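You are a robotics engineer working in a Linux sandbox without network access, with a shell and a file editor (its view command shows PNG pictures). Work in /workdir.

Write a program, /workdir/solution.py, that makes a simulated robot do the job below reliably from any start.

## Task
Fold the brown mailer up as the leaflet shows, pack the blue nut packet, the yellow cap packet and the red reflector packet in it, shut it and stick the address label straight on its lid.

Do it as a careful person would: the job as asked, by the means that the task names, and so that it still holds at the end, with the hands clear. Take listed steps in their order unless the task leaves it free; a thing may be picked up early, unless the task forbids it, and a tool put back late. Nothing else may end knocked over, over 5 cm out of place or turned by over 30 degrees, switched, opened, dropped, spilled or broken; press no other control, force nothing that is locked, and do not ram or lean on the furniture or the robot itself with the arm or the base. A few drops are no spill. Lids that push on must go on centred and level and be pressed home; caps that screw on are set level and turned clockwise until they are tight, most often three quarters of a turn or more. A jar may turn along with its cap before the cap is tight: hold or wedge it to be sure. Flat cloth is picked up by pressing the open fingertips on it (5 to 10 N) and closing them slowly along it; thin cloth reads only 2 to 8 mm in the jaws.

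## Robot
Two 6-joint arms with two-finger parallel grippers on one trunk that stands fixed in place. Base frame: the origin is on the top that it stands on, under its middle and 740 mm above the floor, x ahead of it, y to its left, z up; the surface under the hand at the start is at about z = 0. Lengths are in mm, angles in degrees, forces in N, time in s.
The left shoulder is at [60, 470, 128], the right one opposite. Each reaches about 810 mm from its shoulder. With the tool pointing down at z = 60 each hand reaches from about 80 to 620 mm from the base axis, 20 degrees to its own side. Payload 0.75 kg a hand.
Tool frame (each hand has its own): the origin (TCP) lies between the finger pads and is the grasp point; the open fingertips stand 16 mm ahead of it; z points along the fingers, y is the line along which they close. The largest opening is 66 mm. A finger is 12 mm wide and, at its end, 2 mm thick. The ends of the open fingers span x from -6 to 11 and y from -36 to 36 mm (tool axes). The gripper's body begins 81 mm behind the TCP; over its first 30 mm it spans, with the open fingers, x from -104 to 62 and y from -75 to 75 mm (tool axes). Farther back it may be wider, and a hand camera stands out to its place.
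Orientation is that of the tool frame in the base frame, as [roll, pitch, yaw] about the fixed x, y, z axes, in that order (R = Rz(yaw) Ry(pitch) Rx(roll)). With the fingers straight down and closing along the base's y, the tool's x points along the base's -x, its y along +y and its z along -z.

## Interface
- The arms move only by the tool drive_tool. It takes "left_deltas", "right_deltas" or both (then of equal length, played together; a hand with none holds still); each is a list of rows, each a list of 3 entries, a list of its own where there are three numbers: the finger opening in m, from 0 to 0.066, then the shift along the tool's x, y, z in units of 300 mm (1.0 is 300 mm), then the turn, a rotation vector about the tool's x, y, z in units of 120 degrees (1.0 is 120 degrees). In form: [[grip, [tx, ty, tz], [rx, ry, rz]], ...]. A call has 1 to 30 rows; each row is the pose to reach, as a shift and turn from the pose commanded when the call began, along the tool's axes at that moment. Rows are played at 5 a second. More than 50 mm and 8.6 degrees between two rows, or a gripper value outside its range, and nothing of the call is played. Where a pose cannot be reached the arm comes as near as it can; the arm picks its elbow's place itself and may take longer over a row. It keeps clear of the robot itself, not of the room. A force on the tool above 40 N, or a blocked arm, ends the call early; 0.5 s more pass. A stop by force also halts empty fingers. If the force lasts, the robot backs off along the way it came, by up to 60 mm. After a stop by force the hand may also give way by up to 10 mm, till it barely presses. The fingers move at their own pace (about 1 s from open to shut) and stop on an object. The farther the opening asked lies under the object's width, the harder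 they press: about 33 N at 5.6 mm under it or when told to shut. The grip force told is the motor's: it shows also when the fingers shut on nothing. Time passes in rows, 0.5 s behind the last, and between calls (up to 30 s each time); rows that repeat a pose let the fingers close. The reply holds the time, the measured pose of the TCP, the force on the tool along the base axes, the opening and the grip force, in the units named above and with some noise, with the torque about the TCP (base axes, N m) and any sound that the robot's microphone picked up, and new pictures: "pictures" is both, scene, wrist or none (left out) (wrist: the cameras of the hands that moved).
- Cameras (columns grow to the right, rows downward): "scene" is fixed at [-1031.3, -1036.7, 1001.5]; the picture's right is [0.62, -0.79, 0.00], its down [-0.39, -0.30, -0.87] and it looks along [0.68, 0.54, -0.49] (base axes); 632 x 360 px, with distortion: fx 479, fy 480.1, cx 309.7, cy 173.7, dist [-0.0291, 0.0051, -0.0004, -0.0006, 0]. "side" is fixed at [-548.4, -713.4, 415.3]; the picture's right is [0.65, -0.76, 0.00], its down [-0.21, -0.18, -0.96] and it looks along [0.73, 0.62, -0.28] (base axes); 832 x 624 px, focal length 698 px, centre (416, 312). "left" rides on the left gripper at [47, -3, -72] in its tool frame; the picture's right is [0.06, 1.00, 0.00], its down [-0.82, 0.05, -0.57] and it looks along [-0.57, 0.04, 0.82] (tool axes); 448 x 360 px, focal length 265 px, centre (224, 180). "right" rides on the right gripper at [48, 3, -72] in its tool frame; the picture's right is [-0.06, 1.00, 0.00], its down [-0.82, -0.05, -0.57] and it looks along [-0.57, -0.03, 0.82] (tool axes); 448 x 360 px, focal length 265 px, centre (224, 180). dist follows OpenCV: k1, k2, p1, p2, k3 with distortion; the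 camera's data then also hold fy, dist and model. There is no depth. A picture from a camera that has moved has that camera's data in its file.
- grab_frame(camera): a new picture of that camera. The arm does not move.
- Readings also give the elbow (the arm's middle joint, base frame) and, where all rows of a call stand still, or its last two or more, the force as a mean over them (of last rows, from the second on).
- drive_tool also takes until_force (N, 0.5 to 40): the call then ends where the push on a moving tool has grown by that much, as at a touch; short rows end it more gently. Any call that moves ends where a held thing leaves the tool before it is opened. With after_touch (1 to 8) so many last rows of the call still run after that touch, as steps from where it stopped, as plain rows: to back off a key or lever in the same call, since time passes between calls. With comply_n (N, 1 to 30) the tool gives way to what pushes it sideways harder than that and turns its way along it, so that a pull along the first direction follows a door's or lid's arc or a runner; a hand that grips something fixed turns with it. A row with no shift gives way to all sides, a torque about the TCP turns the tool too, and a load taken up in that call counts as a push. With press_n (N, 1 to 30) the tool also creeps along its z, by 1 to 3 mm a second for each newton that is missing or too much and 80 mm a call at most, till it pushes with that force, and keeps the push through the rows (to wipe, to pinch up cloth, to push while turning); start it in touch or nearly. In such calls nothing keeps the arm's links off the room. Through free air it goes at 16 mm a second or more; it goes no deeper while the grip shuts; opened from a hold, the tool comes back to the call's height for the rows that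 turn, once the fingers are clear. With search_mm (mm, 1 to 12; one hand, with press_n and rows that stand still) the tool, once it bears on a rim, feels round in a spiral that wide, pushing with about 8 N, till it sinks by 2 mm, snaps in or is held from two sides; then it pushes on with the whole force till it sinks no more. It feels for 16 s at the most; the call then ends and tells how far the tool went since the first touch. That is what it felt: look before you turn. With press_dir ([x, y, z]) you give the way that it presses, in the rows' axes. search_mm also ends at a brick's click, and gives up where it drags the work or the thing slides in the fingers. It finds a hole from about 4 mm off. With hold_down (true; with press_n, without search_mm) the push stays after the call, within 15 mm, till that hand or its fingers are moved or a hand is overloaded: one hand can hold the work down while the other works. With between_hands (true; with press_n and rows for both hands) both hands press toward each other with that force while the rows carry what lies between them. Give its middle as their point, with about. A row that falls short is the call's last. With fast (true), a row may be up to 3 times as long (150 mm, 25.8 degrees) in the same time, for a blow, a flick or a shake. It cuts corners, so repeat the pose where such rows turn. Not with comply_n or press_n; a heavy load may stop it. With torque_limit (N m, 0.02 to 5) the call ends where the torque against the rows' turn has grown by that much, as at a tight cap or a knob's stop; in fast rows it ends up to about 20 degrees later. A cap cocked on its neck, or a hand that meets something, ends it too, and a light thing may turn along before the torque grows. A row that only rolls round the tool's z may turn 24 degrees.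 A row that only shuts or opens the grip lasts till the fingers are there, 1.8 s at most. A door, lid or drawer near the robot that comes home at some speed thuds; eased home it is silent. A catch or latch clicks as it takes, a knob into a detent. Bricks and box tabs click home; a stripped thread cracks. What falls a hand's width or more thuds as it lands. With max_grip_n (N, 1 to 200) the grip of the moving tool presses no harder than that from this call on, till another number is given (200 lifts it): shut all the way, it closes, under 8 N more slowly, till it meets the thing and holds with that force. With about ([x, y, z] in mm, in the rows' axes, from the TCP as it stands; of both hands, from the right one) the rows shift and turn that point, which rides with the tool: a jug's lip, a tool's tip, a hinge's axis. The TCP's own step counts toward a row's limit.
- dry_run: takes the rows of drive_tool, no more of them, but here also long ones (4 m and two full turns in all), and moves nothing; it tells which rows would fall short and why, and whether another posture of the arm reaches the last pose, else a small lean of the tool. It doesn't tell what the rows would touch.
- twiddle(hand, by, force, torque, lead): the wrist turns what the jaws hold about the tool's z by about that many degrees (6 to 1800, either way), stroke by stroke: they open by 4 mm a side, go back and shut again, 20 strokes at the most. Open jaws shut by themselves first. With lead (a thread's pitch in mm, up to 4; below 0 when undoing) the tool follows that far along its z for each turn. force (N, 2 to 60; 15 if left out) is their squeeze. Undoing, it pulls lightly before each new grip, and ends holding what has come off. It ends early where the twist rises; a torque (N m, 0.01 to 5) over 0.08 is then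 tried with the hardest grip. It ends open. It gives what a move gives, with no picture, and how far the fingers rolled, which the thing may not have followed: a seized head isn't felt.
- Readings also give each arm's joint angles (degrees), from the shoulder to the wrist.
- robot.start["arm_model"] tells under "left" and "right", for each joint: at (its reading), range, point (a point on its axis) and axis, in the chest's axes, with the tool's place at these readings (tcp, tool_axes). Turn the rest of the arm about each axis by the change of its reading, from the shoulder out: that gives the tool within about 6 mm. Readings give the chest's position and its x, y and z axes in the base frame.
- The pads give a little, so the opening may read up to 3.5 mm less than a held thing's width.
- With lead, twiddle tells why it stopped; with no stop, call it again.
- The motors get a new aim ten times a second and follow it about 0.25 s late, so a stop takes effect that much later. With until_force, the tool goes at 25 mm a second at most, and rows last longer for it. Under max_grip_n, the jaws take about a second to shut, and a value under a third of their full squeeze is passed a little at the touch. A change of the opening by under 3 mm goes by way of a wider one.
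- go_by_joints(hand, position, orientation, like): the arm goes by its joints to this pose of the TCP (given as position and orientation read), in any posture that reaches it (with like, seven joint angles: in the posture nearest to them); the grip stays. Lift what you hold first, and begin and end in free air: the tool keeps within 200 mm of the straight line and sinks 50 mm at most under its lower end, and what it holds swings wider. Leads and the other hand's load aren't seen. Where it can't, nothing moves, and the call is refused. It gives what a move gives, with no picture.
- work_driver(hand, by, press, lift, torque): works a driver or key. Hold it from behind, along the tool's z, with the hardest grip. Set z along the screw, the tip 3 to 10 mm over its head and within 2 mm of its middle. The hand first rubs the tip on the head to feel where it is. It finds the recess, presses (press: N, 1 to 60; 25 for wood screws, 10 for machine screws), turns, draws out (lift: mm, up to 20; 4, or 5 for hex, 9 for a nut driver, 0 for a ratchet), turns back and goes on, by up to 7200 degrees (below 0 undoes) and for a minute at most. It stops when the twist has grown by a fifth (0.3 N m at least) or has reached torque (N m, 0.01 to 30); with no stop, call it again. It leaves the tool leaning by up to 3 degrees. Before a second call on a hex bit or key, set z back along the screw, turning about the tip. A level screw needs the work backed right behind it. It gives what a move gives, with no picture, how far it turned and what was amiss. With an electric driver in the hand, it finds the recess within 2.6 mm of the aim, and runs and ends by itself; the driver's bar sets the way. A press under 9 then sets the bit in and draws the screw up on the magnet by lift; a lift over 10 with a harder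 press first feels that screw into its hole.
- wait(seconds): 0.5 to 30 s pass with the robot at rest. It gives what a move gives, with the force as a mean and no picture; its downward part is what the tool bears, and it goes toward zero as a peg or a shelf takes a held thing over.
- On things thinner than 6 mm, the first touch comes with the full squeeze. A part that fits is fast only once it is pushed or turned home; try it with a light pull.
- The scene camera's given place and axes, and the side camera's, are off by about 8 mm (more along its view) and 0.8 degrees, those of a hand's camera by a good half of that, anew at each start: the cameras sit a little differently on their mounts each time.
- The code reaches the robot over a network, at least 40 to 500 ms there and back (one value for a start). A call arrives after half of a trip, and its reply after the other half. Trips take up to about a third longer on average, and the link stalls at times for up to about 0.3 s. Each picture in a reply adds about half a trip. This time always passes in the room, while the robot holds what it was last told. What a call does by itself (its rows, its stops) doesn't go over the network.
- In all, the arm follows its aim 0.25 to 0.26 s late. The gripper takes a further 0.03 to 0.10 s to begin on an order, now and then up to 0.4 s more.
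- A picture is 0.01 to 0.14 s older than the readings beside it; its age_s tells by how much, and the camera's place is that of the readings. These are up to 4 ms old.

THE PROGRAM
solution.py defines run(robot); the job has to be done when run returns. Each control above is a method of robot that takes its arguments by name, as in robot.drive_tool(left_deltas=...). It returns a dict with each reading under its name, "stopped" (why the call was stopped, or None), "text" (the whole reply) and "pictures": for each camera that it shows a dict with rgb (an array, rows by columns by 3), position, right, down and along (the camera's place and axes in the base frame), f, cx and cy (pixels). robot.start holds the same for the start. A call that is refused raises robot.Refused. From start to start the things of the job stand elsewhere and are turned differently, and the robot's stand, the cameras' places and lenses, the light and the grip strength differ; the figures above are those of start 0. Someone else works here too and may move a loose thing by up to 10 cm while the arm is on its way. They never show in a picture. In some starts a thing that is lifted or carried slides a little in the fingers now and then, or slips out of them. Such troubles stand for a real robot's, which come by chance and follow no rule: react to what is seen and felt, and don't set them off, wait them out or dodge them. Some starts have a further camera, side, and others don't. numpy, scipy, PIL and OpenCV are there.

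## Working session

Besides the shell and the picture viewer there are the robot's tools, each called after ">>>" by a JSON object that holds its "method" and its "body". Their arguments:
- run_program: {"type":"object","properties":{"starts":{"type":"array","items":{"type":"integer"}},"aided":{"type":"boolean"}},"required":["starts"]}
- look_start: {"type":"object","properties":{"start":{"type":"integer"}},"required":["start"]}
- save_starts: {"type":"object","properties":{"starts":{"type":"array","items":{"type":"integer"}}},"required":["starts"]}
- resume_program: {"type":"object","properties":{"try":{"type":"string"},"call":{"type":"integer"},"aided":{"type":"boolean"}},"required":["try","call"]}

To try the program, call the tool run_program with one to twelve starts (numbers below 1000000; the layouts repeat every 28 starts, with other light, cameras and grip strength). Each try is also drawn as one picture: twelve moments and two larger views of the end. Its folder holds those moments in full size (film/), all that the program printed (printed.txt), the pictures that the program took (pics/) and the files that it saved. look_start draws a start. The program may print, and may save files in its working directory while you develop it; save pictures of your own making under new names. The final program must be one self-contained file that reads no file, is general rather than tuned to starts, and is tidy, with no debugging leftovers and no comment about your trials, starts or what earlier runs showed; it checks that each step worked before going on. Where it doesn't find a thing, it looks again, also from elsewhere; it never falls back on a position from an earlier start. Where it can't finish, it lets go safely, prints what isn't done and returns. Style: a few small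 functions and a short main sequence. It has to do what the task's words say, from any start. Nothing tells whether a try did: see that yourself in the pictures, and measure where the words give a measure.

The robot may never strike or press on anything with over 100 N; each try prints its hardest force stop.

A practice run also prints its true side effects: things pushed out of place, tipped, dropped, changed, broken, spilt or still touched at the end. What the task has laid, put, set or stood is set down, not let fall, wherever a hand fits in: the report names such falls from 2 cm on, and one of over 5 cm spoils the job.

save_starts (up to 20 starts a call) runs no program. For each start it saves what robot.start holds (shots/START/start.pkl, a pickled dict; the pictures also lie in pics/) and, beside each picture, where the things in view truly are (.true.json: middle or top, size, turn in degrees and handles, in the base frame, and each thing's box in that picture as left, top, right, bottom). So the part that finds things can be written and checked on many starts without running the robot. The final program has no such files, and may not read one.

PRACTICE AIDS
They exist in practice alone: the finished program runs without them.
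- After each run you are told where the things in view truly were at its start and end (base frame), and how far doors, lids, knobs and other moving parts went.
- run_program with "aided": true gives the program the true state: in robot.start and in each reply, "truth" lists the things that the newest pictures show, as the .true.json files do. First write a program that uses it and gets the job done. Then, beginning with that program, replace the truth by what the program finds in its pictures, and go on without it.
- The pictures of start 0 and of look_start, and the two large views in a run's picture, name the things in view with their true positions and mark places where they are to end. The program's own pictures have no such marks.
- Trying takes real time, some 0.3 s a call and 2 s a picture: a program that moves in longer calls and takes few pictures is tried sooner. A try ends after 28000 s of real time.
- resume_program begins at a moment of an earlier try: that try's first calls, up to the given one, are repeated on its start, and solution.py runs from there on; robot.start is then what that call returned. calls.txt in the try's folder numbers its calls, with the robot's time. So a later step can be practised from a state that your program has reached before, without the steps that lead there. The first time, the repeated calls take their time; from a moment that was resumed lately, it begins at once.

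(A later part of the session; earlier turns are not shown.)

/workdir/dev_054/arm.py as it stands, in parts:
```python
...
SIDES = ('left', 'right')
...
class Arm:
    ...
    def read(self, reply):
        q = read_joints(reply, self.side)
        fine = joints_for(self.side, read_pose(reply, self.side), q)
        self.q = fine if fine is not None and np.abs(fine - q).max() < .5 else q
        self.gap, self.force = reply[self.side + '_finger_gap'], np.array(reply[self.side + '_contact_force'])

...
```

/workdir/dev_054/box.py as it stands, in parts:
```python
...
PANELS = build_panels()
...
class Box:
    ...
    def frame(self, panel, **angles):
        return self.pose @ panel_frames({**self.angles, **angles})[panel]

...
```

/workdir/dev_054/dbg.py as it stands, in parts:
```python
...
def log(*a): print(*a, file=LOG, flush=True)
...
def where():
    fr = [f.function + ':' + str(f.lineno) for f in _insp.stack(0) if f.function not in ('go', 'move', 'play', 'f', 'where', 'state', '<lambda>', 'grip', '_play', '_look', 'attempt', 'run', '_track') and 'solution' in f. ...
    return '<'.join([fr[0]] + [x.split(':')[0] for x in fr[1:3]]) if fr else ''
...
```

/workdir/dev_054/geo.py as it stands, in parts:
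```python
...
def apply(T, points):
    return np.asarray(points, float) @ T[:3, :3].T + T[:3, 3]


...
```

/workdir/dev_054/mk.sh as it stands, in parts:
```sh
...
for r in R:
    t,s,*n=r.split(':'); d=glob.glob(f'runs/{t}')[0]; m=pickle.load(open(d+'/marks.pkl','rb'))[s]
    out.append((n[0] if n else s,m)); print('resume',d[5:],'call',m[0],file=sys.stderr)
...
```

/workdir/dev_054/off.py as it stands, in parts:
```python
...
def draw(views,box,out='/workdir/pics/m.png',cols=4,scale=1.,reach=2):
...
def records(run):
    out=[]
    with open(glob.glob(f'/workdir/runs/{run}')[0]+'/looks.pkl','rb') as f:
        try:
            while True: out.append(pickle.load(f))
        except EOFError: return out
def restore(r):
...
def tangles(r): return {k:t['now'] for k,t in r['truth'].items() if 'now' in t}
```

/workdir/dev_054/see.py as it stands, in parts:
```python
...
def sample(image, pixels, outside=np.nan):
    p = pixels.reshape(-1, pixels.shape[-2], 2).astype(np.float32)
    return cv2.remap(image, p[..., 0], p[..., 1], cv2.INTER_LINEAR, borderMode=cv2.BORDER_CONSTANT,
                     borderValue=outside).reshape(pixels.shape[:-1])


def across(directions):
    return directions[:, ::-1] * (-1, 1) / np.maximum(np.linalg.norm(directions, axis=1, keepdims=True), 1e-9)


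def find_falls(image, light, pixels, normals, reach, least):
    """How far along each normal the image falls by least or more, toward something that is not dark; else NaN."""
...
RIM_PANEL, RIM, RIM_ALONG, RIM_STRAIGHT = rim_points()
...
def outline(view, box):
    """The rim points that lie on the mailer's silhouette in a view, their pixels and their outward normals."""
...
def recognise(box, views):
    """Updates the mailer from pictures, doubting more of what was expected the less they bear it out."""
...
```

```bash
cd /workdir; cat > /tmp/dp2.py <<'P'
import pickle,numpy as np,sys
S=pickle.load(open(sys.argv[1],'rb')); A=sorted(S)
best={i:(max(0,10-s[2])**2+max(0,-s[3])**2*.3,[s]) for i,s in enumerate(S[A[0]])}
for a0,a in zip(A,A[1:]):
    new={}; P=list(best.values()); Q=np.array([p[1][-1][1] for p in P]); C=np.array([p[0] for p in P])
    for i,s in enumerate(S[a]):
        d=np.abs(Q-s[1]); c=C+((d/(a-a0))**2).sum(1)*(a-a0)*.15+max(0,10-s[2])**2+max(0,-s[3])**2*.3
        k=c.argmin(); new[i]=(c[k],P[k][1]+[s])
    best=new
c,p=min(best.values(),key=lambda v:v[0]); print(c)
for a,s in zip(A,p): print(a,tuple(map(float,s[0])),s[1].round().astype(int).tolist(),round(s[2]),round(s[3]))
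P
python3 /tmp/dp2.py /tmp/dp_224,54,0.pkl;python3 /tmp/dp2.py /tmp/dp_224,54,-20.pkl
cat > /tmp/a.py <<'P'
exec(open('/workdir/dev/off.py').read())
for run in sorted(glob.glob('/workdir/runs/054_*')):
    out=[]
    for r in records(os.path.basename(run)):
        if 'prise' in r['where'] and 'approach' not in r['where'] and r['kind']=='look':
            arms,views,box=restore(r); recognise(box,views); k='front' if box.angles['front']<50 else 'tuck'
            out.append(f"{k[0]}{box.angles[k]:.0f}({tangles(r)[k]:.0f})")
    print(run[-11:],*out)
P
python3 /tmp/a.py; python3 - <<'P'
exec(open('/workdir/dev/off.py').read())
print([r['where'] for r in records('054_start60')])
P
```

```text
111.25262153271893
0 (1.3, -0.1, 45.0) [-25, 10, 139, 97, -49, 12] 12 -3
20 (1.3, -0.1, 45.0) [-27, 8, 142, 95, -48, 13] 12 -2
40 (1.3, -0.1, 60.0) [-29, 7, 144, 92, -47, 27] 11 -1
60 (1.3, 0.1, 60.0) [-36, 4, 149, 76, -40, 37] 9 -1
80 (1.3, 0.1, 105.0) [-39, 4, 148, 72, -38, 66] 8 0
100 (1.3, 0.3, 75.0) [-48, 4, 150, 50, -32, 60] 7 0
130 (0.3, 0.7, 90.0) [-76, 7, 130, 57, 33, 52] 8 -1
166 (0.1, 0.9, 90.0) [-79, 16, 119, 57, 47, 57] 4 -1
105.13487453064059
0 (1.1, 0.5, 30.0) [-30, 12, 133, 94, -40, 14] 11 -4
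20 (1.1, 0.5, 30.0) [-31, 10, 135, 92, -39, 15] 11 -4
40 (1.1, 0.5, 30.0) [-32, 9, 138, 89, -38, 17] 10 -3
60 (1.3, 0.5, 45.0) [-32, 10, 139, 85, -43, 34] 11 -1
80 (1.3, 0.5, 60.0) [-35, 10, 140, 82, -42, 44] 9 -1
100 (1.3, 0.5, 75.0) [-38, 11, 139, 79, -41, 53] 10 0
130 (1.3, 0.7, 60.0) [-44, 11, 140, 61, -36, 56] 5 -1
166 (0.1, 0.9, 90.0) [-73, 13, 124, 68, 30, 68] 4 -1
054_start58 f1(0) f1(0) f1(0) f1(0) f2(1) f21(20) t22(21)
054_start60 f14(12)
054_start62 f19(20) t21(19)
054_start65 f1(0) f20(18) t22(22)
054_start66 f20(19) t21(19)
054_start70 f18(19) t22(22)
054_start72 f19(18) t23(22)
054_start78 f20(20) t21(22)
['keep:1627', 'keep:1627<drag<front_wall', 'keep:1627<drag<front_wall', 'keep:1627<approach<prise', 'keep:1627<prise<front_wall', 'keep:1627<inspect', 'keep:1627<drag<front_wall', 'keep:1627<inspect']
```

```bash
cd /workdir; sed -n 1,275p dev/see.py
```

```text
# ---------------------------------------------------------------- seeing

FINGER = np.array([(-2, -.5, 17), (9, -.5, 17), (9, 3.5, 17), (-25, 4, -39), (28, 4, -39), (26, 14, -39), (8, 31, -39), (-25, 6, -60), (10, 31, -60)])


def white_of(picture):
    """A camera's colour cast, from what is bright and nearly grey in its picture."""
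    colour = picture['rgb'].reshape(-1, 3) + 4.
    light = colour.mean(1)
    tint = colour / light[:, None]
    grey = (light > .5 * np.percentile(light, 95)) & (colour.max(1) < 250) & (np.ptp(tint, axis=1) < .25)
    return np.median(tint[grey], 0) if grey.sum() > 500 else np.ones(3)


class View:
    """A picture, and the joints of the arm that carries its camera."""

    def __init__(self, picture, arm=None):
        rgb, self.f, self.centre = picture['rgb'], picture['f'], np.array([picture['cx'], picture['cy']]) - .5
        if picture.get('dist') is not None:
            lens, plain = (np.array([[self.f, 0, self.centre[0]], [0, fy, self.centre[1]], [0, 0, 1]])
                           for fy in (picture.get('fy', self.f), self.f))
            rgb = cv2.undistort(np.ascontiguousarray(rgb), lens, np.array(picture['dist'], float), None, plain)
        self.arm, self.given, self.size = arm, camera_pose(picture), np.array(rgb.shape[1::-1])
        self.q, self.gap = (arm.q, arm.gap) if arm else (None, None)
        white = (arm.white if arm else white_of(picture)).astype(np.float32)
        self.colour = (cv2.GaussianBlur(rgb.astype(np.float32), (0, 0), .7) + 4) / white
        self.warm = np.log(self.colour[..., 0] / self.colour[..., 2])
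        self.light = self.colour.mean(2) / np.percentile(self.colour.mean(2), 95)
        brown = (self.warm > np.maximum(.48 - .6 * self.light, .22)) & (self.light > .12)
        self.card = np.where(brown, 1, np.where(self.light > .42, -1, 0)).astype(np.float32)
        self.open = self.unhidden() if arm else np.ones_like(self.card)
        self.card *= self.open

    def unhidden(self):
        """The mask of what the hand's own fingers leave to be seen."""
        mask = np.ones(self.card.shape, np.float32)
        finger = FINGER + (0, self.gap / 2, 0)
        for points in (finger, finger * (1, -1, 1)):
            cv2.fillConvexPoly(mask, cv2.convexHull(self.project(apply(inv(self.arm.camera), points)).astype(np.int32)), 0)
        return mask

    @property
    def pose(self):
        return self.arm.true(self.q) @ self.arm.camera if self.arm else self.given

    def project(self, points):
        """Pixels of points given in the camera's frame."""
        return points[..., :2] / np.maximum(points[..., 2:], 1.) * self.f + self.centre

    def pixels(self, points):
        return self.project(apply(inv(self.pose), points))

    def on_level(self, pixels, z):
        """The points at height z that these pixels show."""
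        T, xy = self.pose, (np.asarray(pixels, float) - self.centre) / self.f
        rays = np.c_[xy, np.ones(len(xy))] @ T[:3, :3].T
        return T[:3, 3] + rays * (z - T[2, 3]) / np.minimum(rays[:, 2:], -1e-3)


def sample(image, pixels, outside=np.nan):
    p = pixels.reshape(-1, pixels.shape[-2], 2).astype(np.float32)
    return cv2.remap(image, p[..., 0], p[..., 1], cv2.INTER_LINEAR, borderMode=cv2.BORDER_CONSTANT,
                     borderValue=outside).reshape(pixels.shape[:-1])


def across(directions):
    return directions[:, ::-1] * (-1, 1) / np.maximum(np.linalg.norm(directions, axis=1, keepdims=True), 1e-9)


def find_falls(image, light, pixels, normals, reach, least):
    """How far along each normal the image falls by least or more, toward something that is not dark; else NaN."""
    if not len(pixels):
        return np.zeros(0)
    along = np.arange(-reach - 3, reach + 3.1, .5)
    line = pixels[:, None] + normals[:, None] * along[:, None]
    values = sample(image, line)
    real = (values[:, :-12] - values[:, 12:] > least) & (sample(light, line)[:, 12:] > .33)
    steep = np.nan_to_num(np.where(real, values[:, 4:-8] - values[:, 8:-4], 0))
    best = (steep * (1 - .5 * (along[6:-6] / reach) ** 2)).argmax(1).clip(1, steep.shape[1] - 2)
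    a, b, c = (steep[np.arange(len(best)), best + k] for k in (-1, 0, 1))
    found = along[6:-6][best] + (.25 * (a - c) / np.minimum(a - 2 * b + c, -1e-6)).clip(-.5, .5)
    return np.where(b > least / 3, found, np.nan)


def fit(knobs, observe, reaches):
    """Turns the knobs (holder, key, spread) till the model's edges lie on those in the pictures.

    observe(reach) looks for edges within that many pixels and gives a function for their distances from the model.
    Returns how unsure each knob remains."""
    def distances(values):
        for (holder, key, _), value in zip(knobs, values):
            holder[key] = value
        return misfit()
    prior, spread = np.array([(holder[key], sigma) for holder, key, sigma in knobs]).T
    x = prior.copy()
    for reach in reaches:
        misfit = observe(reach)
        r, step = distances(x), np.zeros(len(x))
        J = np.array([distances(x + nudge) - r for nudge in np.eye(len(x)) * .01]).T / .01
        for scale in np.array([1, .5, .3, .2, .2]) * reach:
            weighted = J.T / (1 + ((r + J @ step) / scale) ** 2) / (2 + reach / 2) ** 2
            H = weighted @ J + np.diag(spread ** -2.)
            step = -np.linalg.solve(H, weighted @ r + (x - prior) / spread ** 2)
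        x += step
        distances(x)
    return np.sqrt(np.diag(np.linalg.inv(H)))


def rim_points():
    """Points along both faces' edges of every panel: the panel's number, the point, and the edge's direction."""
    rows = []
    for number, (*_, outline) in enumerate(PANELS.values()):
        for a, b in zip(np.array(outline, float), np.roll(outline, -1, 0)):
            shares = np.linspace(0, 1, int(np.linalg.norm(b - a) / 4) + 2)[:-1]
            rows += [(number, *(a + (b - a) * t), z, *unit(b - a), 0, t > 0) for t in shares for z in (0, CARD)]
    rows = np.array(rows)
    return rows[:, 0].astype(int), rows[:, 1:4], rows[:, 4:7], rows[:, 7] > 0


RIM_PANEL, RIM, RIM_ALONG, RIM_STRAIGHT = rim_points()


def folded(box, points=RIM):
    frames = box.pose @ np.array(list(panel_frames(box.angles).values()))
    return np.einsum('nij,nj->ni', frames[RIM_PANEL, :3, :3], points) + frames[RIM_PANEL, :3, 3]


def silhouette(view, rim, scale):
    """The mask that the mailer covers in a view, from its rim points."""
    seen = apply(inv(view.pose), rim)
    pixels = (((view.project(seen) + .5) * scale - .5) * 8).clip(-1e5, 1e5).astype(np.int32)
    mask = np.zeros((view.size[::-1] * scale).astype(int), np.uint8)
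    for number in range(len(PANELS)):
        points = pixels[(RIM_PANEL == number) & (seen[:, 2] > 20)]
        if len(points) > 2:
            cv2.fillConvexPoly(mask, cv2.convexHull(points), 1, shift=3)
    return mask


def outline(view, box):
    """The rim points that lie on the mailer's silhouette in a view, their pixels and their outward normals."""
    rim = folded(box)
    mask, pixels = silhouette(view, rim, 3), view.pixels(rim)
    normals = across(view.pixels(folded(box, RIM + RIM_ALONG)) - pixels)
    covered = sample(mask, (pixels[:, None] + normals[:, None] * np.array([-4, -.8, .8, 4])[:, None]) * 3 + 1, 1)
    outward = covered[:, 1].astype(int) - covered[:, 2]
    inside = ((pixels > 5) & (pixels < view.size - 6)).all(1) & (apply(inv(view.pose), rim)[:, 2] > 20)
    inside &= sample(view.open, pixels, 0) > .5
    index = np.flatnonzero(RIM_STRAIGHT & inside & (outward != 0) & (np.where(outward > 0, covered[:, 3], covered[:, 0]) == 0))
    return index, pixels[index], normals[index] * outward[index, None]


def card_edges(box, views, reach):
    matches = []
    for view in views:
        index, pixels, normals = outline(view, box)
        found = find_falls(view.warm, view.light, pixels, normals, reach, .22)
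        ok = ~np.isnan(found)
        matches.append((view, index[ok], normals[ok], ((pixels * normals).sum(1) + found)[ok]))

    def misfit():
        rim = folded(box)
        return np.concatenate([(view.pixels(rim[index]) * normals).sum(1) - at for view, index, normals, at in matches])
    return misfit


def finger_rim(gap):
    """Points on the fingers' edges that the hand's camera sees against the room, and their directions (tool frame)."""
    edges = (((5.8, 0, 16.4), (-4.8, 0, 0)), ((9.1, 2.3, 13.4), (9.3, 2.9, -32)), ((-2.9, .3, 12.3), (-16.6, 4.6, -46)))
    rows = np.array([(np.add(start, (0, gap / 2, 0)) + t * np.array(way), way) for start, way in edges for t in np.linspace(0, 1, 12)])
    rows = np.concatenate([rows, rows * (1, -1, 1)])
    return rows[:, 0], rows[:, 1]


def finger_edges(views, reach):
    matches = []
    for view in views:
        points, ways = finger_rim(view.gap)
        middles = np.sign(points[:, 1:2]) * (0, view.gap / 2 + 4, 0)
        pixels, ahead, middles = (view.project(apply(inv(view.arm.camera), p)) for p in (points, points + ways * .01, middles))
        normals = across(ahead - pixels)
        normals *= np.sign(((pixels - middles) * normals).sum(1, keepdims=True))
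        found = find_falls(-view.light, view.light, pixels, normals, reach, .15)
        ok = ~np.isnan(found)
        matches.append((view, points[ok], normals[ok], ((pixels * normals).sum(1) + found)[ok]))
    return lambda: np.concatenate([(view.project(apply(inv(view.arm.camera), points)) * normals).sum(1) - at
                                   for view, points, normals, at in matches])


def knobs_of(values, spreads):
    return [(values, i, spread) for i, spread in enumerate(spreads)]


def calibrate(arms, box, views):
    """Finds the arms' stands, their joints' offsets and their cameras' seats from pictures of the fingers and of the flat blank."""
    def observe(reach):
        card, fingers = card_edges(box, views, reach), finger_edges(views, 3)
        return lambda: np.r_[card(), fingers() * (2 + reach / 2) / 3]
    seats = [knob for arm in arms for knob in knobs_of(arm.seat, (4, 4, 7, .5, .5, .5))]
    joints = [knob for arm in arms
              for knob in knobs_of(arm.offsets, (.7, .6, .5, 2.5, 2, 2.5)) + knobs_of(arm.stand, (4.5, 2, 1.5, .4, .45))]
    fit(seats, lambda reach: finger_edges(views, reach), (30, 15, 6, 3))
    for arm in arms:
        arm.seat[3:] = 0
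    fit(seats + joints + knobs_of(box.place, (20, 20, 2)), observe, (40, 30, 20, 12, 6, 3, 3))


def likely_places(box, views, reach, turn_reach):
    """The places nearby at which the box covers the most card and the least background, the best first."""
    rim = apply(inv(box.pose), folded(box))
    middles = np.array([rim[RIM_PANEL == number].mean(0) for number in range(len(PANELS))])
    body = (.75 * rim + .25 * middles[RIM_PANEL])[::13]
    shifts = np.mgrid[-reach:reach:35j, -reach:reach:35j].reshape(2, -1).T + box.place[:2]
    turns = box.place[2] + np.linspace(-turn_reach, turn_reach, 45)
    scores = np.zeros((len(turns), len(shifts)))
    for view in views:
        card = cv2.GaussianBlur(np.minimum(view.card, .4), (0, 0), 2)
        for row, yaw in zip(scores, turns):
            row += sample(card, view.pixels(apply(turn('z', yaw), body) + np.c_[shifts, 0 * shifts[:, 0]][:, None]), 0).mean(1)
    best = scores.max(1)
    peaks = [i for i in np.argsort(-best) if best[i] == best[max(i - 2, 0):i + 3].max()]
    return [np.r_[shifts[scores[i].argmax()], turns[i]] for i in peaks[:6]]


def search(box, views, reach, turn_reach):
    """Puts the box at the place nearby that the pictures bear out best."""
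    tried = []
    for box.place[:] in likely_places(box, views, reach, turn_reach):
        fit(knobs_of(box.place, (15, 15, 8)), lambda r: card_edges(box, views, r), (16, 10, 6, 3))
        hits, share = support(box, views)
        tried.append((hits * share, share, *box.place))
    _, share, *box.place[:] = max(tried)
    return share


def support(box, views):
    """Of the silhouette's points that nothing dark hides: how many the pictures bear out, and what share that is."""
    hits = shown = 0
    for view in views:
        _, pixels, normals = outline(view, box)
        if len(pixels):
            hit = ~np.isnan(find_falls(view.warm, view.light, pixels, normals, 2, .22))
            clear = sample(np.abs(view.card), pixels[:, None] + normals[:, None] * np.array([[-3], [3]]), 0).min(1) > .9
            hits, shown = hits + hit.sum(), shown + (hit | clear).sum()
    return hits, hits / max(shown, 1)


def track(box, views):
    """Fits the mailer's place and its bent creases to the pictures. Gives their support for it."""
    bent = [(box.angles, name, spread) for name, spread in box.unsure.items()]
    unsure = fit(knobs_of(box.place, (8, 8, 3)) + bent, lambda reach: card_edges(box, views, reach), (20, 12, 7, 4, 3))
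    box.unsure.update(zip(box.unsure, np.maximum(unsure[3:], 3)))
    return support(box, views)


def scan(box, views, name):
    """Gives a crease that angle at which the mailer covers the most card and the least background."""
    expected, scores = box.angles[name], {}
    for box.angles[name] in [expected, *range(0, 111, 6)]:
        rim = folded(box)
        cover = sum((silhouette(view, rim, 1) * view.card).sum() for view in views)
        scores[box.angles[name]] = cover - 8 * abs(box.angles[name] - expected)
    box.angles[name] = float(max(scores, key=scores.get))


def recognise(box, views):
    """Updates the mailer from pictures, doubting more of what was expected the less they bear it out."""
    lately, best = [name for name, spread in box.unsure.items() if spread > 5], (0, 0, box)
    for enough, doubted, lost in ((.93, (), False), (.8, lately, False), (.8, box.unsure, False), (.7, box.unsure, True)):
        guess = copy.deepcopy(box)
        if lost:
            search(guess, views, 140, 44)
```

```bash
cd /workdir; sed -n 275,360p dev/see.py; cat > /tmp/a.py <<'P'
exec(open('/workdir/dev/off.py').read())
def support_by(box, views):
    out={}
    for view in views:
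        index, pixels, normals = outline(view, box)
        if len(pixels):
            hit = ~np.isnan(find_falls(view.warm, view.light, pixels, normals, 2, .22))
            clear = sample(np.abs(view.card), pixels[:, None] + normals[:, None] * np.array([[-3], [3]]), 0).min(1) > .9
            for n,name in enumerate(PANELS):
                k=RIM_PANEL[index]==n; a=out.setdefault(name,[0,0]); a[0]+=int(hit[k].sum()); a[1]+=int((hit|clear)[k].sum())
    return out
r=[r for r in records('054_start65') if r['n']==272][0]
arms,views,box=restore(r); recognise(box,views); print(support_by(box,views)); draw(views,box,scale=1.6)
P
python3 /tmp/a.py
```

```text
            search(guess, views, 140, 44)
        for name in doubted:
            scan(guess, views, name)
        hits, share = track(guess, views)
        if hits > 40 and hits * share ** 2 > 1.06 * best[0]:
            best = hits * share ** 2, share, guess
        if best[1] >= enough:
            vars(box).update(vars(best[2]))
            return True
    return False


class Slab:
    """A packet or the label: its size, its hue (None for white), and its top's middle, turn and dip within a frame."""

    def __init__(self, name, size, hue=None):
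        self.name, self.size, self.hue = name, np.array(size, float), hue
        self.frame, self.place = np.eye(4), np.zeros(5)

    @property
    def pose(self):
        return self.frame @ shift(*self.place[:3]) @ turn('z', self.place[3]) @ turn('y', self.place[4])

    @property
    def corners(self):
        return np.array([(x, y, z) for x in (-.5, .5) for y in (-.5, .5) for z in (0, -1)]) * self.size

    def put(self, pose):
        self.frame, self.place[:] = np.eye(4), (*pose[:3, 3], np.degrees(np.arctan2(pose[1, 0], pose[0, 0])), 0)

    def likeness(self, view):
        """For each pixel, from 0 to 1, how much it has this thing's colour."""
        hue, saturation, _ = cv2.split(cv2.cvtColor(view.colour / 255, cv2.COLOR_RGB2HSV))
        if self.hue is None:
            return cv2.morphologyEx(view.light.clip(0, 1) * (1.3 - saturation / .27).clip(0, 1), cv2.MORPH_CLOSE, np.ones((5, 5)))
        middle, spread, vivid = self.hue
        return ((2 - np.abs((hue - middle + 180) % 360 - 180) / spread).clip(0, 1) * ((saturation - vivid) / .25 + .5).clip(0, 1)
                * (view.light / .1 - 1).clip(0, 1))

    def edges(self, view):
        """Points on its silhouette (its own frame), their pixels and their outward normals."""
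        ring = self.corners[cv2.convexHull(view.pixels(apply(self.pose, self.corners)).astype(np.float32), returnPoints=False)[:, 0]]
        rows = np.array([(a + (b - a) * t, (b - a) / 100) for a, b in zip(ring, np.roll(ring, -1, 0))
                         for t in np.linspace(0, 1, int(np.linalg.norm(b - a) / 4) + 2)[1:-1]]).reshape(-1, 2, 3)
        pixels, ahead = (view.pixels(apply(self.pose, points)) for points in (rows[:, 0], rows.sum(1)))
        shown = (sample(view.open, pixels, 0) > .5) & ((pixels > 5) & (pixels < view.size - 6)).all(1)
        return rows[shown, 0], pixels[shown], -across(ahead - pixels)[shown]


def follow(thing, view, spreads=(8, 8, 6, 8, .01), reaches=(14, 9, 5, 3)):
    """Fits a slab to its edges in a picture. Tells whether the picture bears it out."""
    def observe(reach):
        points, pixels, normals = thing.edges(view)
        found = find_falls(likeness, view.open, pixels, normals, reach, .25)
        ok = ~np.isnan(found)
        at = ((pixels * normals).sum(1) + found)[ok]
        observe.hits = ok
        return lambda: (view.pixels(apply(thing.pose, points[ok])) * normals[ok]).sum(1) - at
    likeness, before = thing.likeness(view), thing.place.copy()
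    if len(thing.edges(view)[0]) > 20:
        fit(knobs_of(thing.place, spreads), observe, reaches)
        observe(2)
        if observe.hits.sum() > max(20, .6 * len(observe.hits)):
            return True
    thing.place[:] = before
    return False


def spot(thing, view, level):
    """Seeks a slab whose top lies about at this level, all over a picture. Tells whether it is there."""
    ground = np.dstack([*np.mgrid[-80:400:2., -420:200:2.], np.full((240, 310), level - thing.size[2] / 3)])
    plan_view = sample(thing.likeness(view) * view.open, view.pixels(ground), 0)
    patch, best = np.dstack([*np.mgrid[-58:59:2., -58:59:2.], np.zeros((59, 59))]), []
    for yaw in range(-60, 120, 9):
        outside = (np.abs(apply(turn('z', -yaw), patch)) - thing.size / 2)[..., :2].max(2)
        own = (outside < -1) if thing.hue is None else (outside > -5) & (outside < 3)
        other = (outside > 2) & (outside < 8) if thing.hue is None else (outside > 7) & (outside < 12) | (outside < -9)
        score = cv2.filter2D(plan_view, -1, own / own.sum() - other / other.sum())
        best.append((score.max(), *ground.reshape(-1, 3)[score.argmax(), :2], yaw))
    score, x, y, yaw = max(best)
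    thing.put(shift(x, y, level) @ turn('z', yaw))
    return score > .15 and follow(thing, view)
{'base': [0, 0], 'front': [116, 116], 'back': [5, 5], 'lid': [34, 35], 'tuck': [116, 139], 'left_front_ear': [15, 15], 'left_back_ear': [3, 4], 'left_wing': [56, 56], 'left_outer': [39, 39], 'left_top': [0, 0], 'left_inner': [78, 80], 'right_front_ear': [0, 0], 'right_back_ear': [0, 0], 'right_wing': [32, 33], 'right_outer': [31, 31], 'right_top': [18, 18], 'right_inner': [0, 0]}
```

View /workdir/pics/m.png

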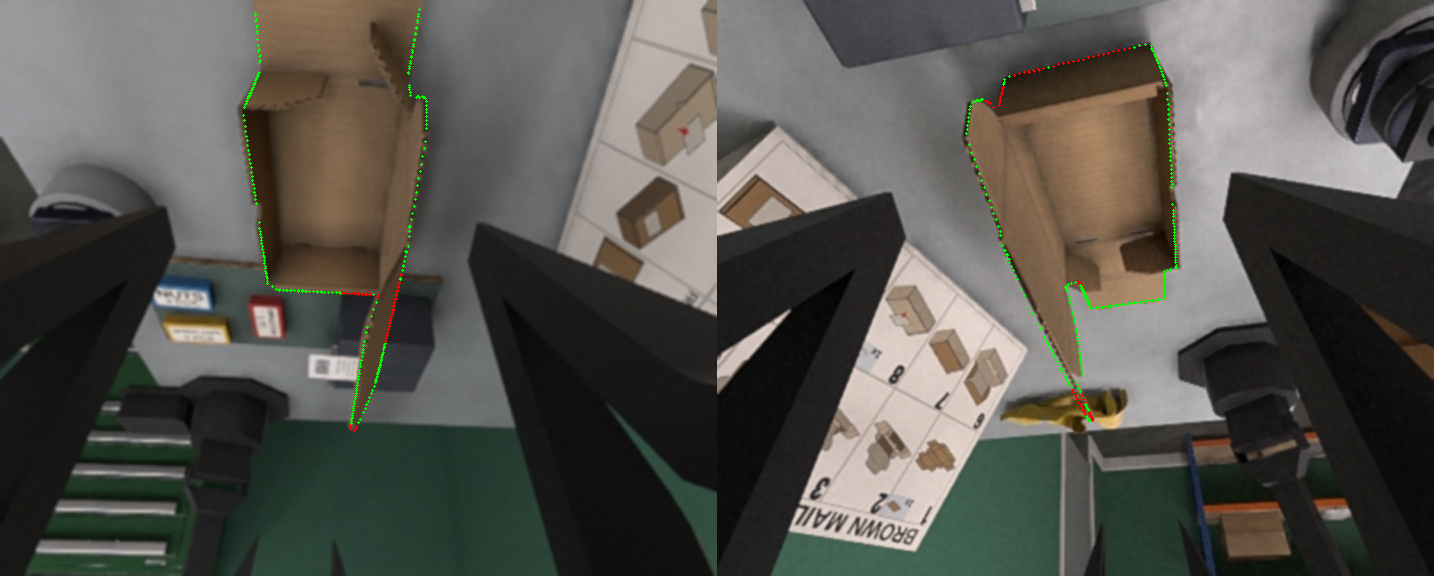

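```bash
cd /workdir; cat > /tmp/a.py <<'P'
exec(open('/workdir/dev/off.py').read())
def edge_scores(box, views, name, angles):
    own = (RIM_PANEL == list(PANELS).index(name)) & RIM_STRAIGHT & (np.abs(RIM[:, 1]) > abs(PANELS[name][1][1]) + 12)
    shades = [np.log(view.light) for view in views]; out=[]
    for angle in angles:
        F=box.frame(name, **{name: angle}); tot=[]
        for view, shade in zip(views, shades):
            pixels, ahead = (view.pixels(apply(F, p)) for p in (RIM[own], RIM[own] + RIM_ALONG[own]))
            line = pixels[:, None] + across(ahead - pixels)[:, None] * np.arange(-3, 3.1)[:, None]
            v = sample(np.where(view.open > .5, shade, np.nan), line)
            tot.append(np.nan_to_num(np.abs(v[:, 2:] - v[:, :-2]).max(1)).clip(0, .2).mean())
        out.append(tot)
    return np.array(out)
A=np.arange(-20,111,3)
for run in sorted(glob.glob('/workdir/runs/05[34]_*')):
    marks=pickle.load(open(run+'/marks.pkl','rb')); out=[]
    for r in records(os.path.basename(run)):
        if r['kind']!='look': continue
        for side in SIDES:
            if side+' ears' in marks and marks[side+' ears'][0]<=r['n']<=marks.get(side+' wall',[9999])[0] and r['where'].endswith('inspect'):
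                arms,views,box=restore(r); recognise(box,views)
                for w in('back','front'):
                    k=f'{side}_{w}_ear'; s=edge_scores(box,views,k,A); t=s.sum(1); i=t.argmax(); rest=t[np.abs(A-A[i])>12].max()
                    tr=tangles(r).get(k,-99)
                    out.append(f"{side[0]}{w[0]}{A[i]}({tr:.0f}){t[i]/rest:.2f}"+('!' if abs(A[i]-tr)>9 else ''))
    print(run[-11:],*out)
P
python3 /tmp/a.py
```

```text
053_start28 rb-2(-1)1.78 rf-17(-14)1.57 rb88(89)1.45 rf88(86)1.33
053_start29 rb-2(-1)1.75 rf-20(-18)1.39 rb82(85)1.85 rf85(84)1.46
053_start35 rb1(-1)1.67 rf-20(-16)1.55 rb88(87)1.41 rf79(81)1.52
053_start38
053_start40 rb-5(-1)1.84 rf-20(-19)1.62 rb85(86)1.64 rf85(85)1.43
053_start46 rb1(-1)1.57 rf-20(-18)1.39 rb85(86)1.61 rf82(81)1.50
053_start48 rb-5(-1)1.71 rf-20(-17)1.33 rb82(80)1.65 rf73(73)1.56
053_start53 rb-5(-1)1.84 rf-20(-19)1.32 rb76(77)1.60 rf73(73)1.48
054_start58 rb1(-1)1.58 rf-17(-14)1.49 rb85(86)1.60 rf82(84)1.41 lb-2(-1)1.34 lf-14(-14)1.86 lb43(45)1.34 lf-17(-14)1.51 lb43(45)1.29 lf-11(-10)1.47
054_start60
054_start62 rb-2(-1)1.63 rf-17(-13)1.29 rb85(86)1.65 rf85(84)1.49
054_start65 rb-5(-1)1.66 rf-20(-17)1.36 rb85(85)1.60 rf82(82)1.47 lb-2(-1)1.56 lf-17(-17)1.51 lb37(38)1.29 lf85(84)1.48
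054_start66 rb1(-1)1.99 rf-20(-9)1.22! rb88(88)1.54 rf88(86)1.52 lb-2(-1)1.23 lf-11(-9)1.49 lb85(86)1.43 lf88(90)1.41
054_start70 rb-2(-1)1.93 rf-20(-15)1.37 rb88(89)1.55 rf85(84)1.37
054_start72 rb-5(-1)1.77 rf-20(-19)1.40 rb88(88)1.63 rf-17(-14)1.39 rb88(88)1.46 rf82(82)1.44
054_start78 rb-2(-1)1.99 rf-20(-14)1.29 rb85(87)1.69 rf85(85)1.52
```

```bash
cd /workdir; g(){ sed -E 's/ t=[0-9]+//; s/STOP ([0-9]+) stopped in (.{40}).*/STOP \2/' | cut -c1-190; }; awk '/== right ears/,/== right wall/' runs/054_start72/log.txt | g | sed -n '8,40p' | grep -v watch; for s in 58 62 65 66 70 78; do awk '/== right ears/,/== right wall/' runs/054_start$s/log.txt | g | grep "fold_flap:1098" | tail -1; done
```

```text
124 slide:886<ears box=[226 194 0]t0 L[-54 73 35] e[1 1 1] F[-2 1 0] g=1.6 
125 slide:887<ears box=[225 195 0]t0 L[-54 72 35] e[0 1 1] F[2 -2 9] g=1.6 
126 LOOK inspect:852<slide<ears r ok 251/0.87 251/0.87 0.3s err=[5.0 -0.4 -0.4] Lfrontear=-24(-19)
127 travel:802<fold_flap<ears box=[224 195 0]t0 R[96 -164 53] e[1 -3 0] F[0 0 1] g=0.0 
128 fold_flap:1098<ears box=[224 195 0]t0 R[89 -133 16] e[-3 2 1] F[-3 -2 1] g=0.0 
130 fold_flap:1100<ears box=[224 195 0]t0 R[56 -56 26] e[-2 2 0] F[-2 -7 0] g=0.0 back=63 Rbackear=165
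131 fold_flap:1101<ears box=[224 195 0]t0 R[36 -148 69] e[-1 1 -4] F[2 3 -1] g=0.0 Rbackear=88
132 travel:802<fold_flap<ears box=[224 195 0]t0 R[-81 -158 64] e[-2 1 -0] F[0 0 1] g=0.0 
133 fold_flap:1098<ears box=[226 197 1]t0 R[-95 -129 35] e[-16 5 11] F[-7 -11 12] g=0.0 Rfrontear=-41
134 fold_flap:1098<ears box=[227 197 1]t0 R[-97 -130 34] e[-16 4 10] F[-10 -10 25] g=0.0 front=87
135 release:827<withdraw box=[239 203 4]t0 L[-62 83 77] e[0 0 1] F[-1 0 -2] g=30.4 front=83 Rfrontear=-13
TEXT ["right joints allow a turn about the tool's z of: [210.0, -140.0]"] [77 26 87 5 51 -35]
136 release:827<withdraw box=[247 206 7]t0 R[-100 -156 52] e[32 -10 -24] F[1 4 -1] g=30.0 
TEXT ["right joints allow a turn about the tool's z of: [180.0, -160.0]"] [70 24 52 -1 89 -8]
142 LOOK inspect:852 lr ok 614/0.91 551/0.85 0.5s err=[3.2 -1.0 -0.1] front=86(83) Lfrontear=-24(-19) Rfrontear=-20(-14)
143 travel:802<approach<pinch box=[247 206 7]t0 L[-58 86 76] e[0 0 -0] F[0 0 1] g=36.0 
144 LOOK approach:861<pinch<grab_front lr ok 375/0.85 375/0.85 0.6s err=[4.5 -0.2 0.1] Lfrontear=-23(-19) Rfrontear=-18(-14)
145 pinch:875<grab_front<ears box=[247 206 7]t0 L[-55 71 33] e[-1 0 -1] F[0 0 2] g=36.0 
146 pinch:876<grab_front<ears box=[248 206 7]t0 L[-55 70 32] e[0 -1 -1] F[2 2 6] g=1.6 front=86
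147 slide:886<ears box=[226 196 1]t0 L[-55 70 33] e[0 -1 -1] F[1 -1 -1] g=1.6 
148 slide:887<ears box=[224 197 1]t0 L[-55 70 32] e[-2 0 -2] F[0 -2 8] g=2.0 
149 LOOK inspect:852<slide<ears r ok 256/0.89 256/0.89 0.4s err=[5.0 -0.6 -0.5] Lfrontear=-23(-19) Rfrontear=-18(-14)
150 travel:802<fold_flap<ears box=[223 197 1]t0 R[-83 -160 62] e[-2 0 0] F[0 0 1] g=0.0 
151 fold_flap:1098<ears box=[223 197 1]t0 R[-80 -135 26] e[-3 -1 3] F[-1 -6 3] g=0.0 
153 fold_flap:1100<ears box=[224 197 1]t0 R[-32 -59 24] e[7 -1 -1] F[-2 -5 0] g=0.0 Rfrontear=153
154 fold_flap:1101<ears box=[224 197 1]t0 R[-12 -142 65] e[2 -2 -5] F[2 4 -1] g=0.0 Rfrontear=82
180 fold_flap:1098<ears box=[224 190 0]t0 R[-77 -134 24] e[-1 0 1] F[-2 -4 0] g=0.0 Rfrontear=-10
132 fold_flap:1098<ears box=[226 197 0]t0 R[-78 -137 26] e[0 -1 3] F[-1 -5 1] g=0.0 Rfrontear=-8
147 fold_flap:1098<ears box=[226 194 0]t0 R[-79 -138 25] e[-4 0 2] F[-2 -4 1] g=0.0 Rfrontear=-14
159 fold_flap:1098<ears box=[230 189 -1]t0 R[-82 -131 22] e[-1 1 1] F[-1 -4 0] g=0.0 
151 fold_flap:1098<ears box=[228 192 0]t0 R[-81 -131 28] e[-1 1 4] F[0 -4 1] g=0.0 Rfrontear=-11
128 fold_flap:1098<ears box=[216 194 -1]t0 R[-71 -135 24] e[-1 3 1] F[0 -3 1] g=0.0 Rfrontear=-9
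```

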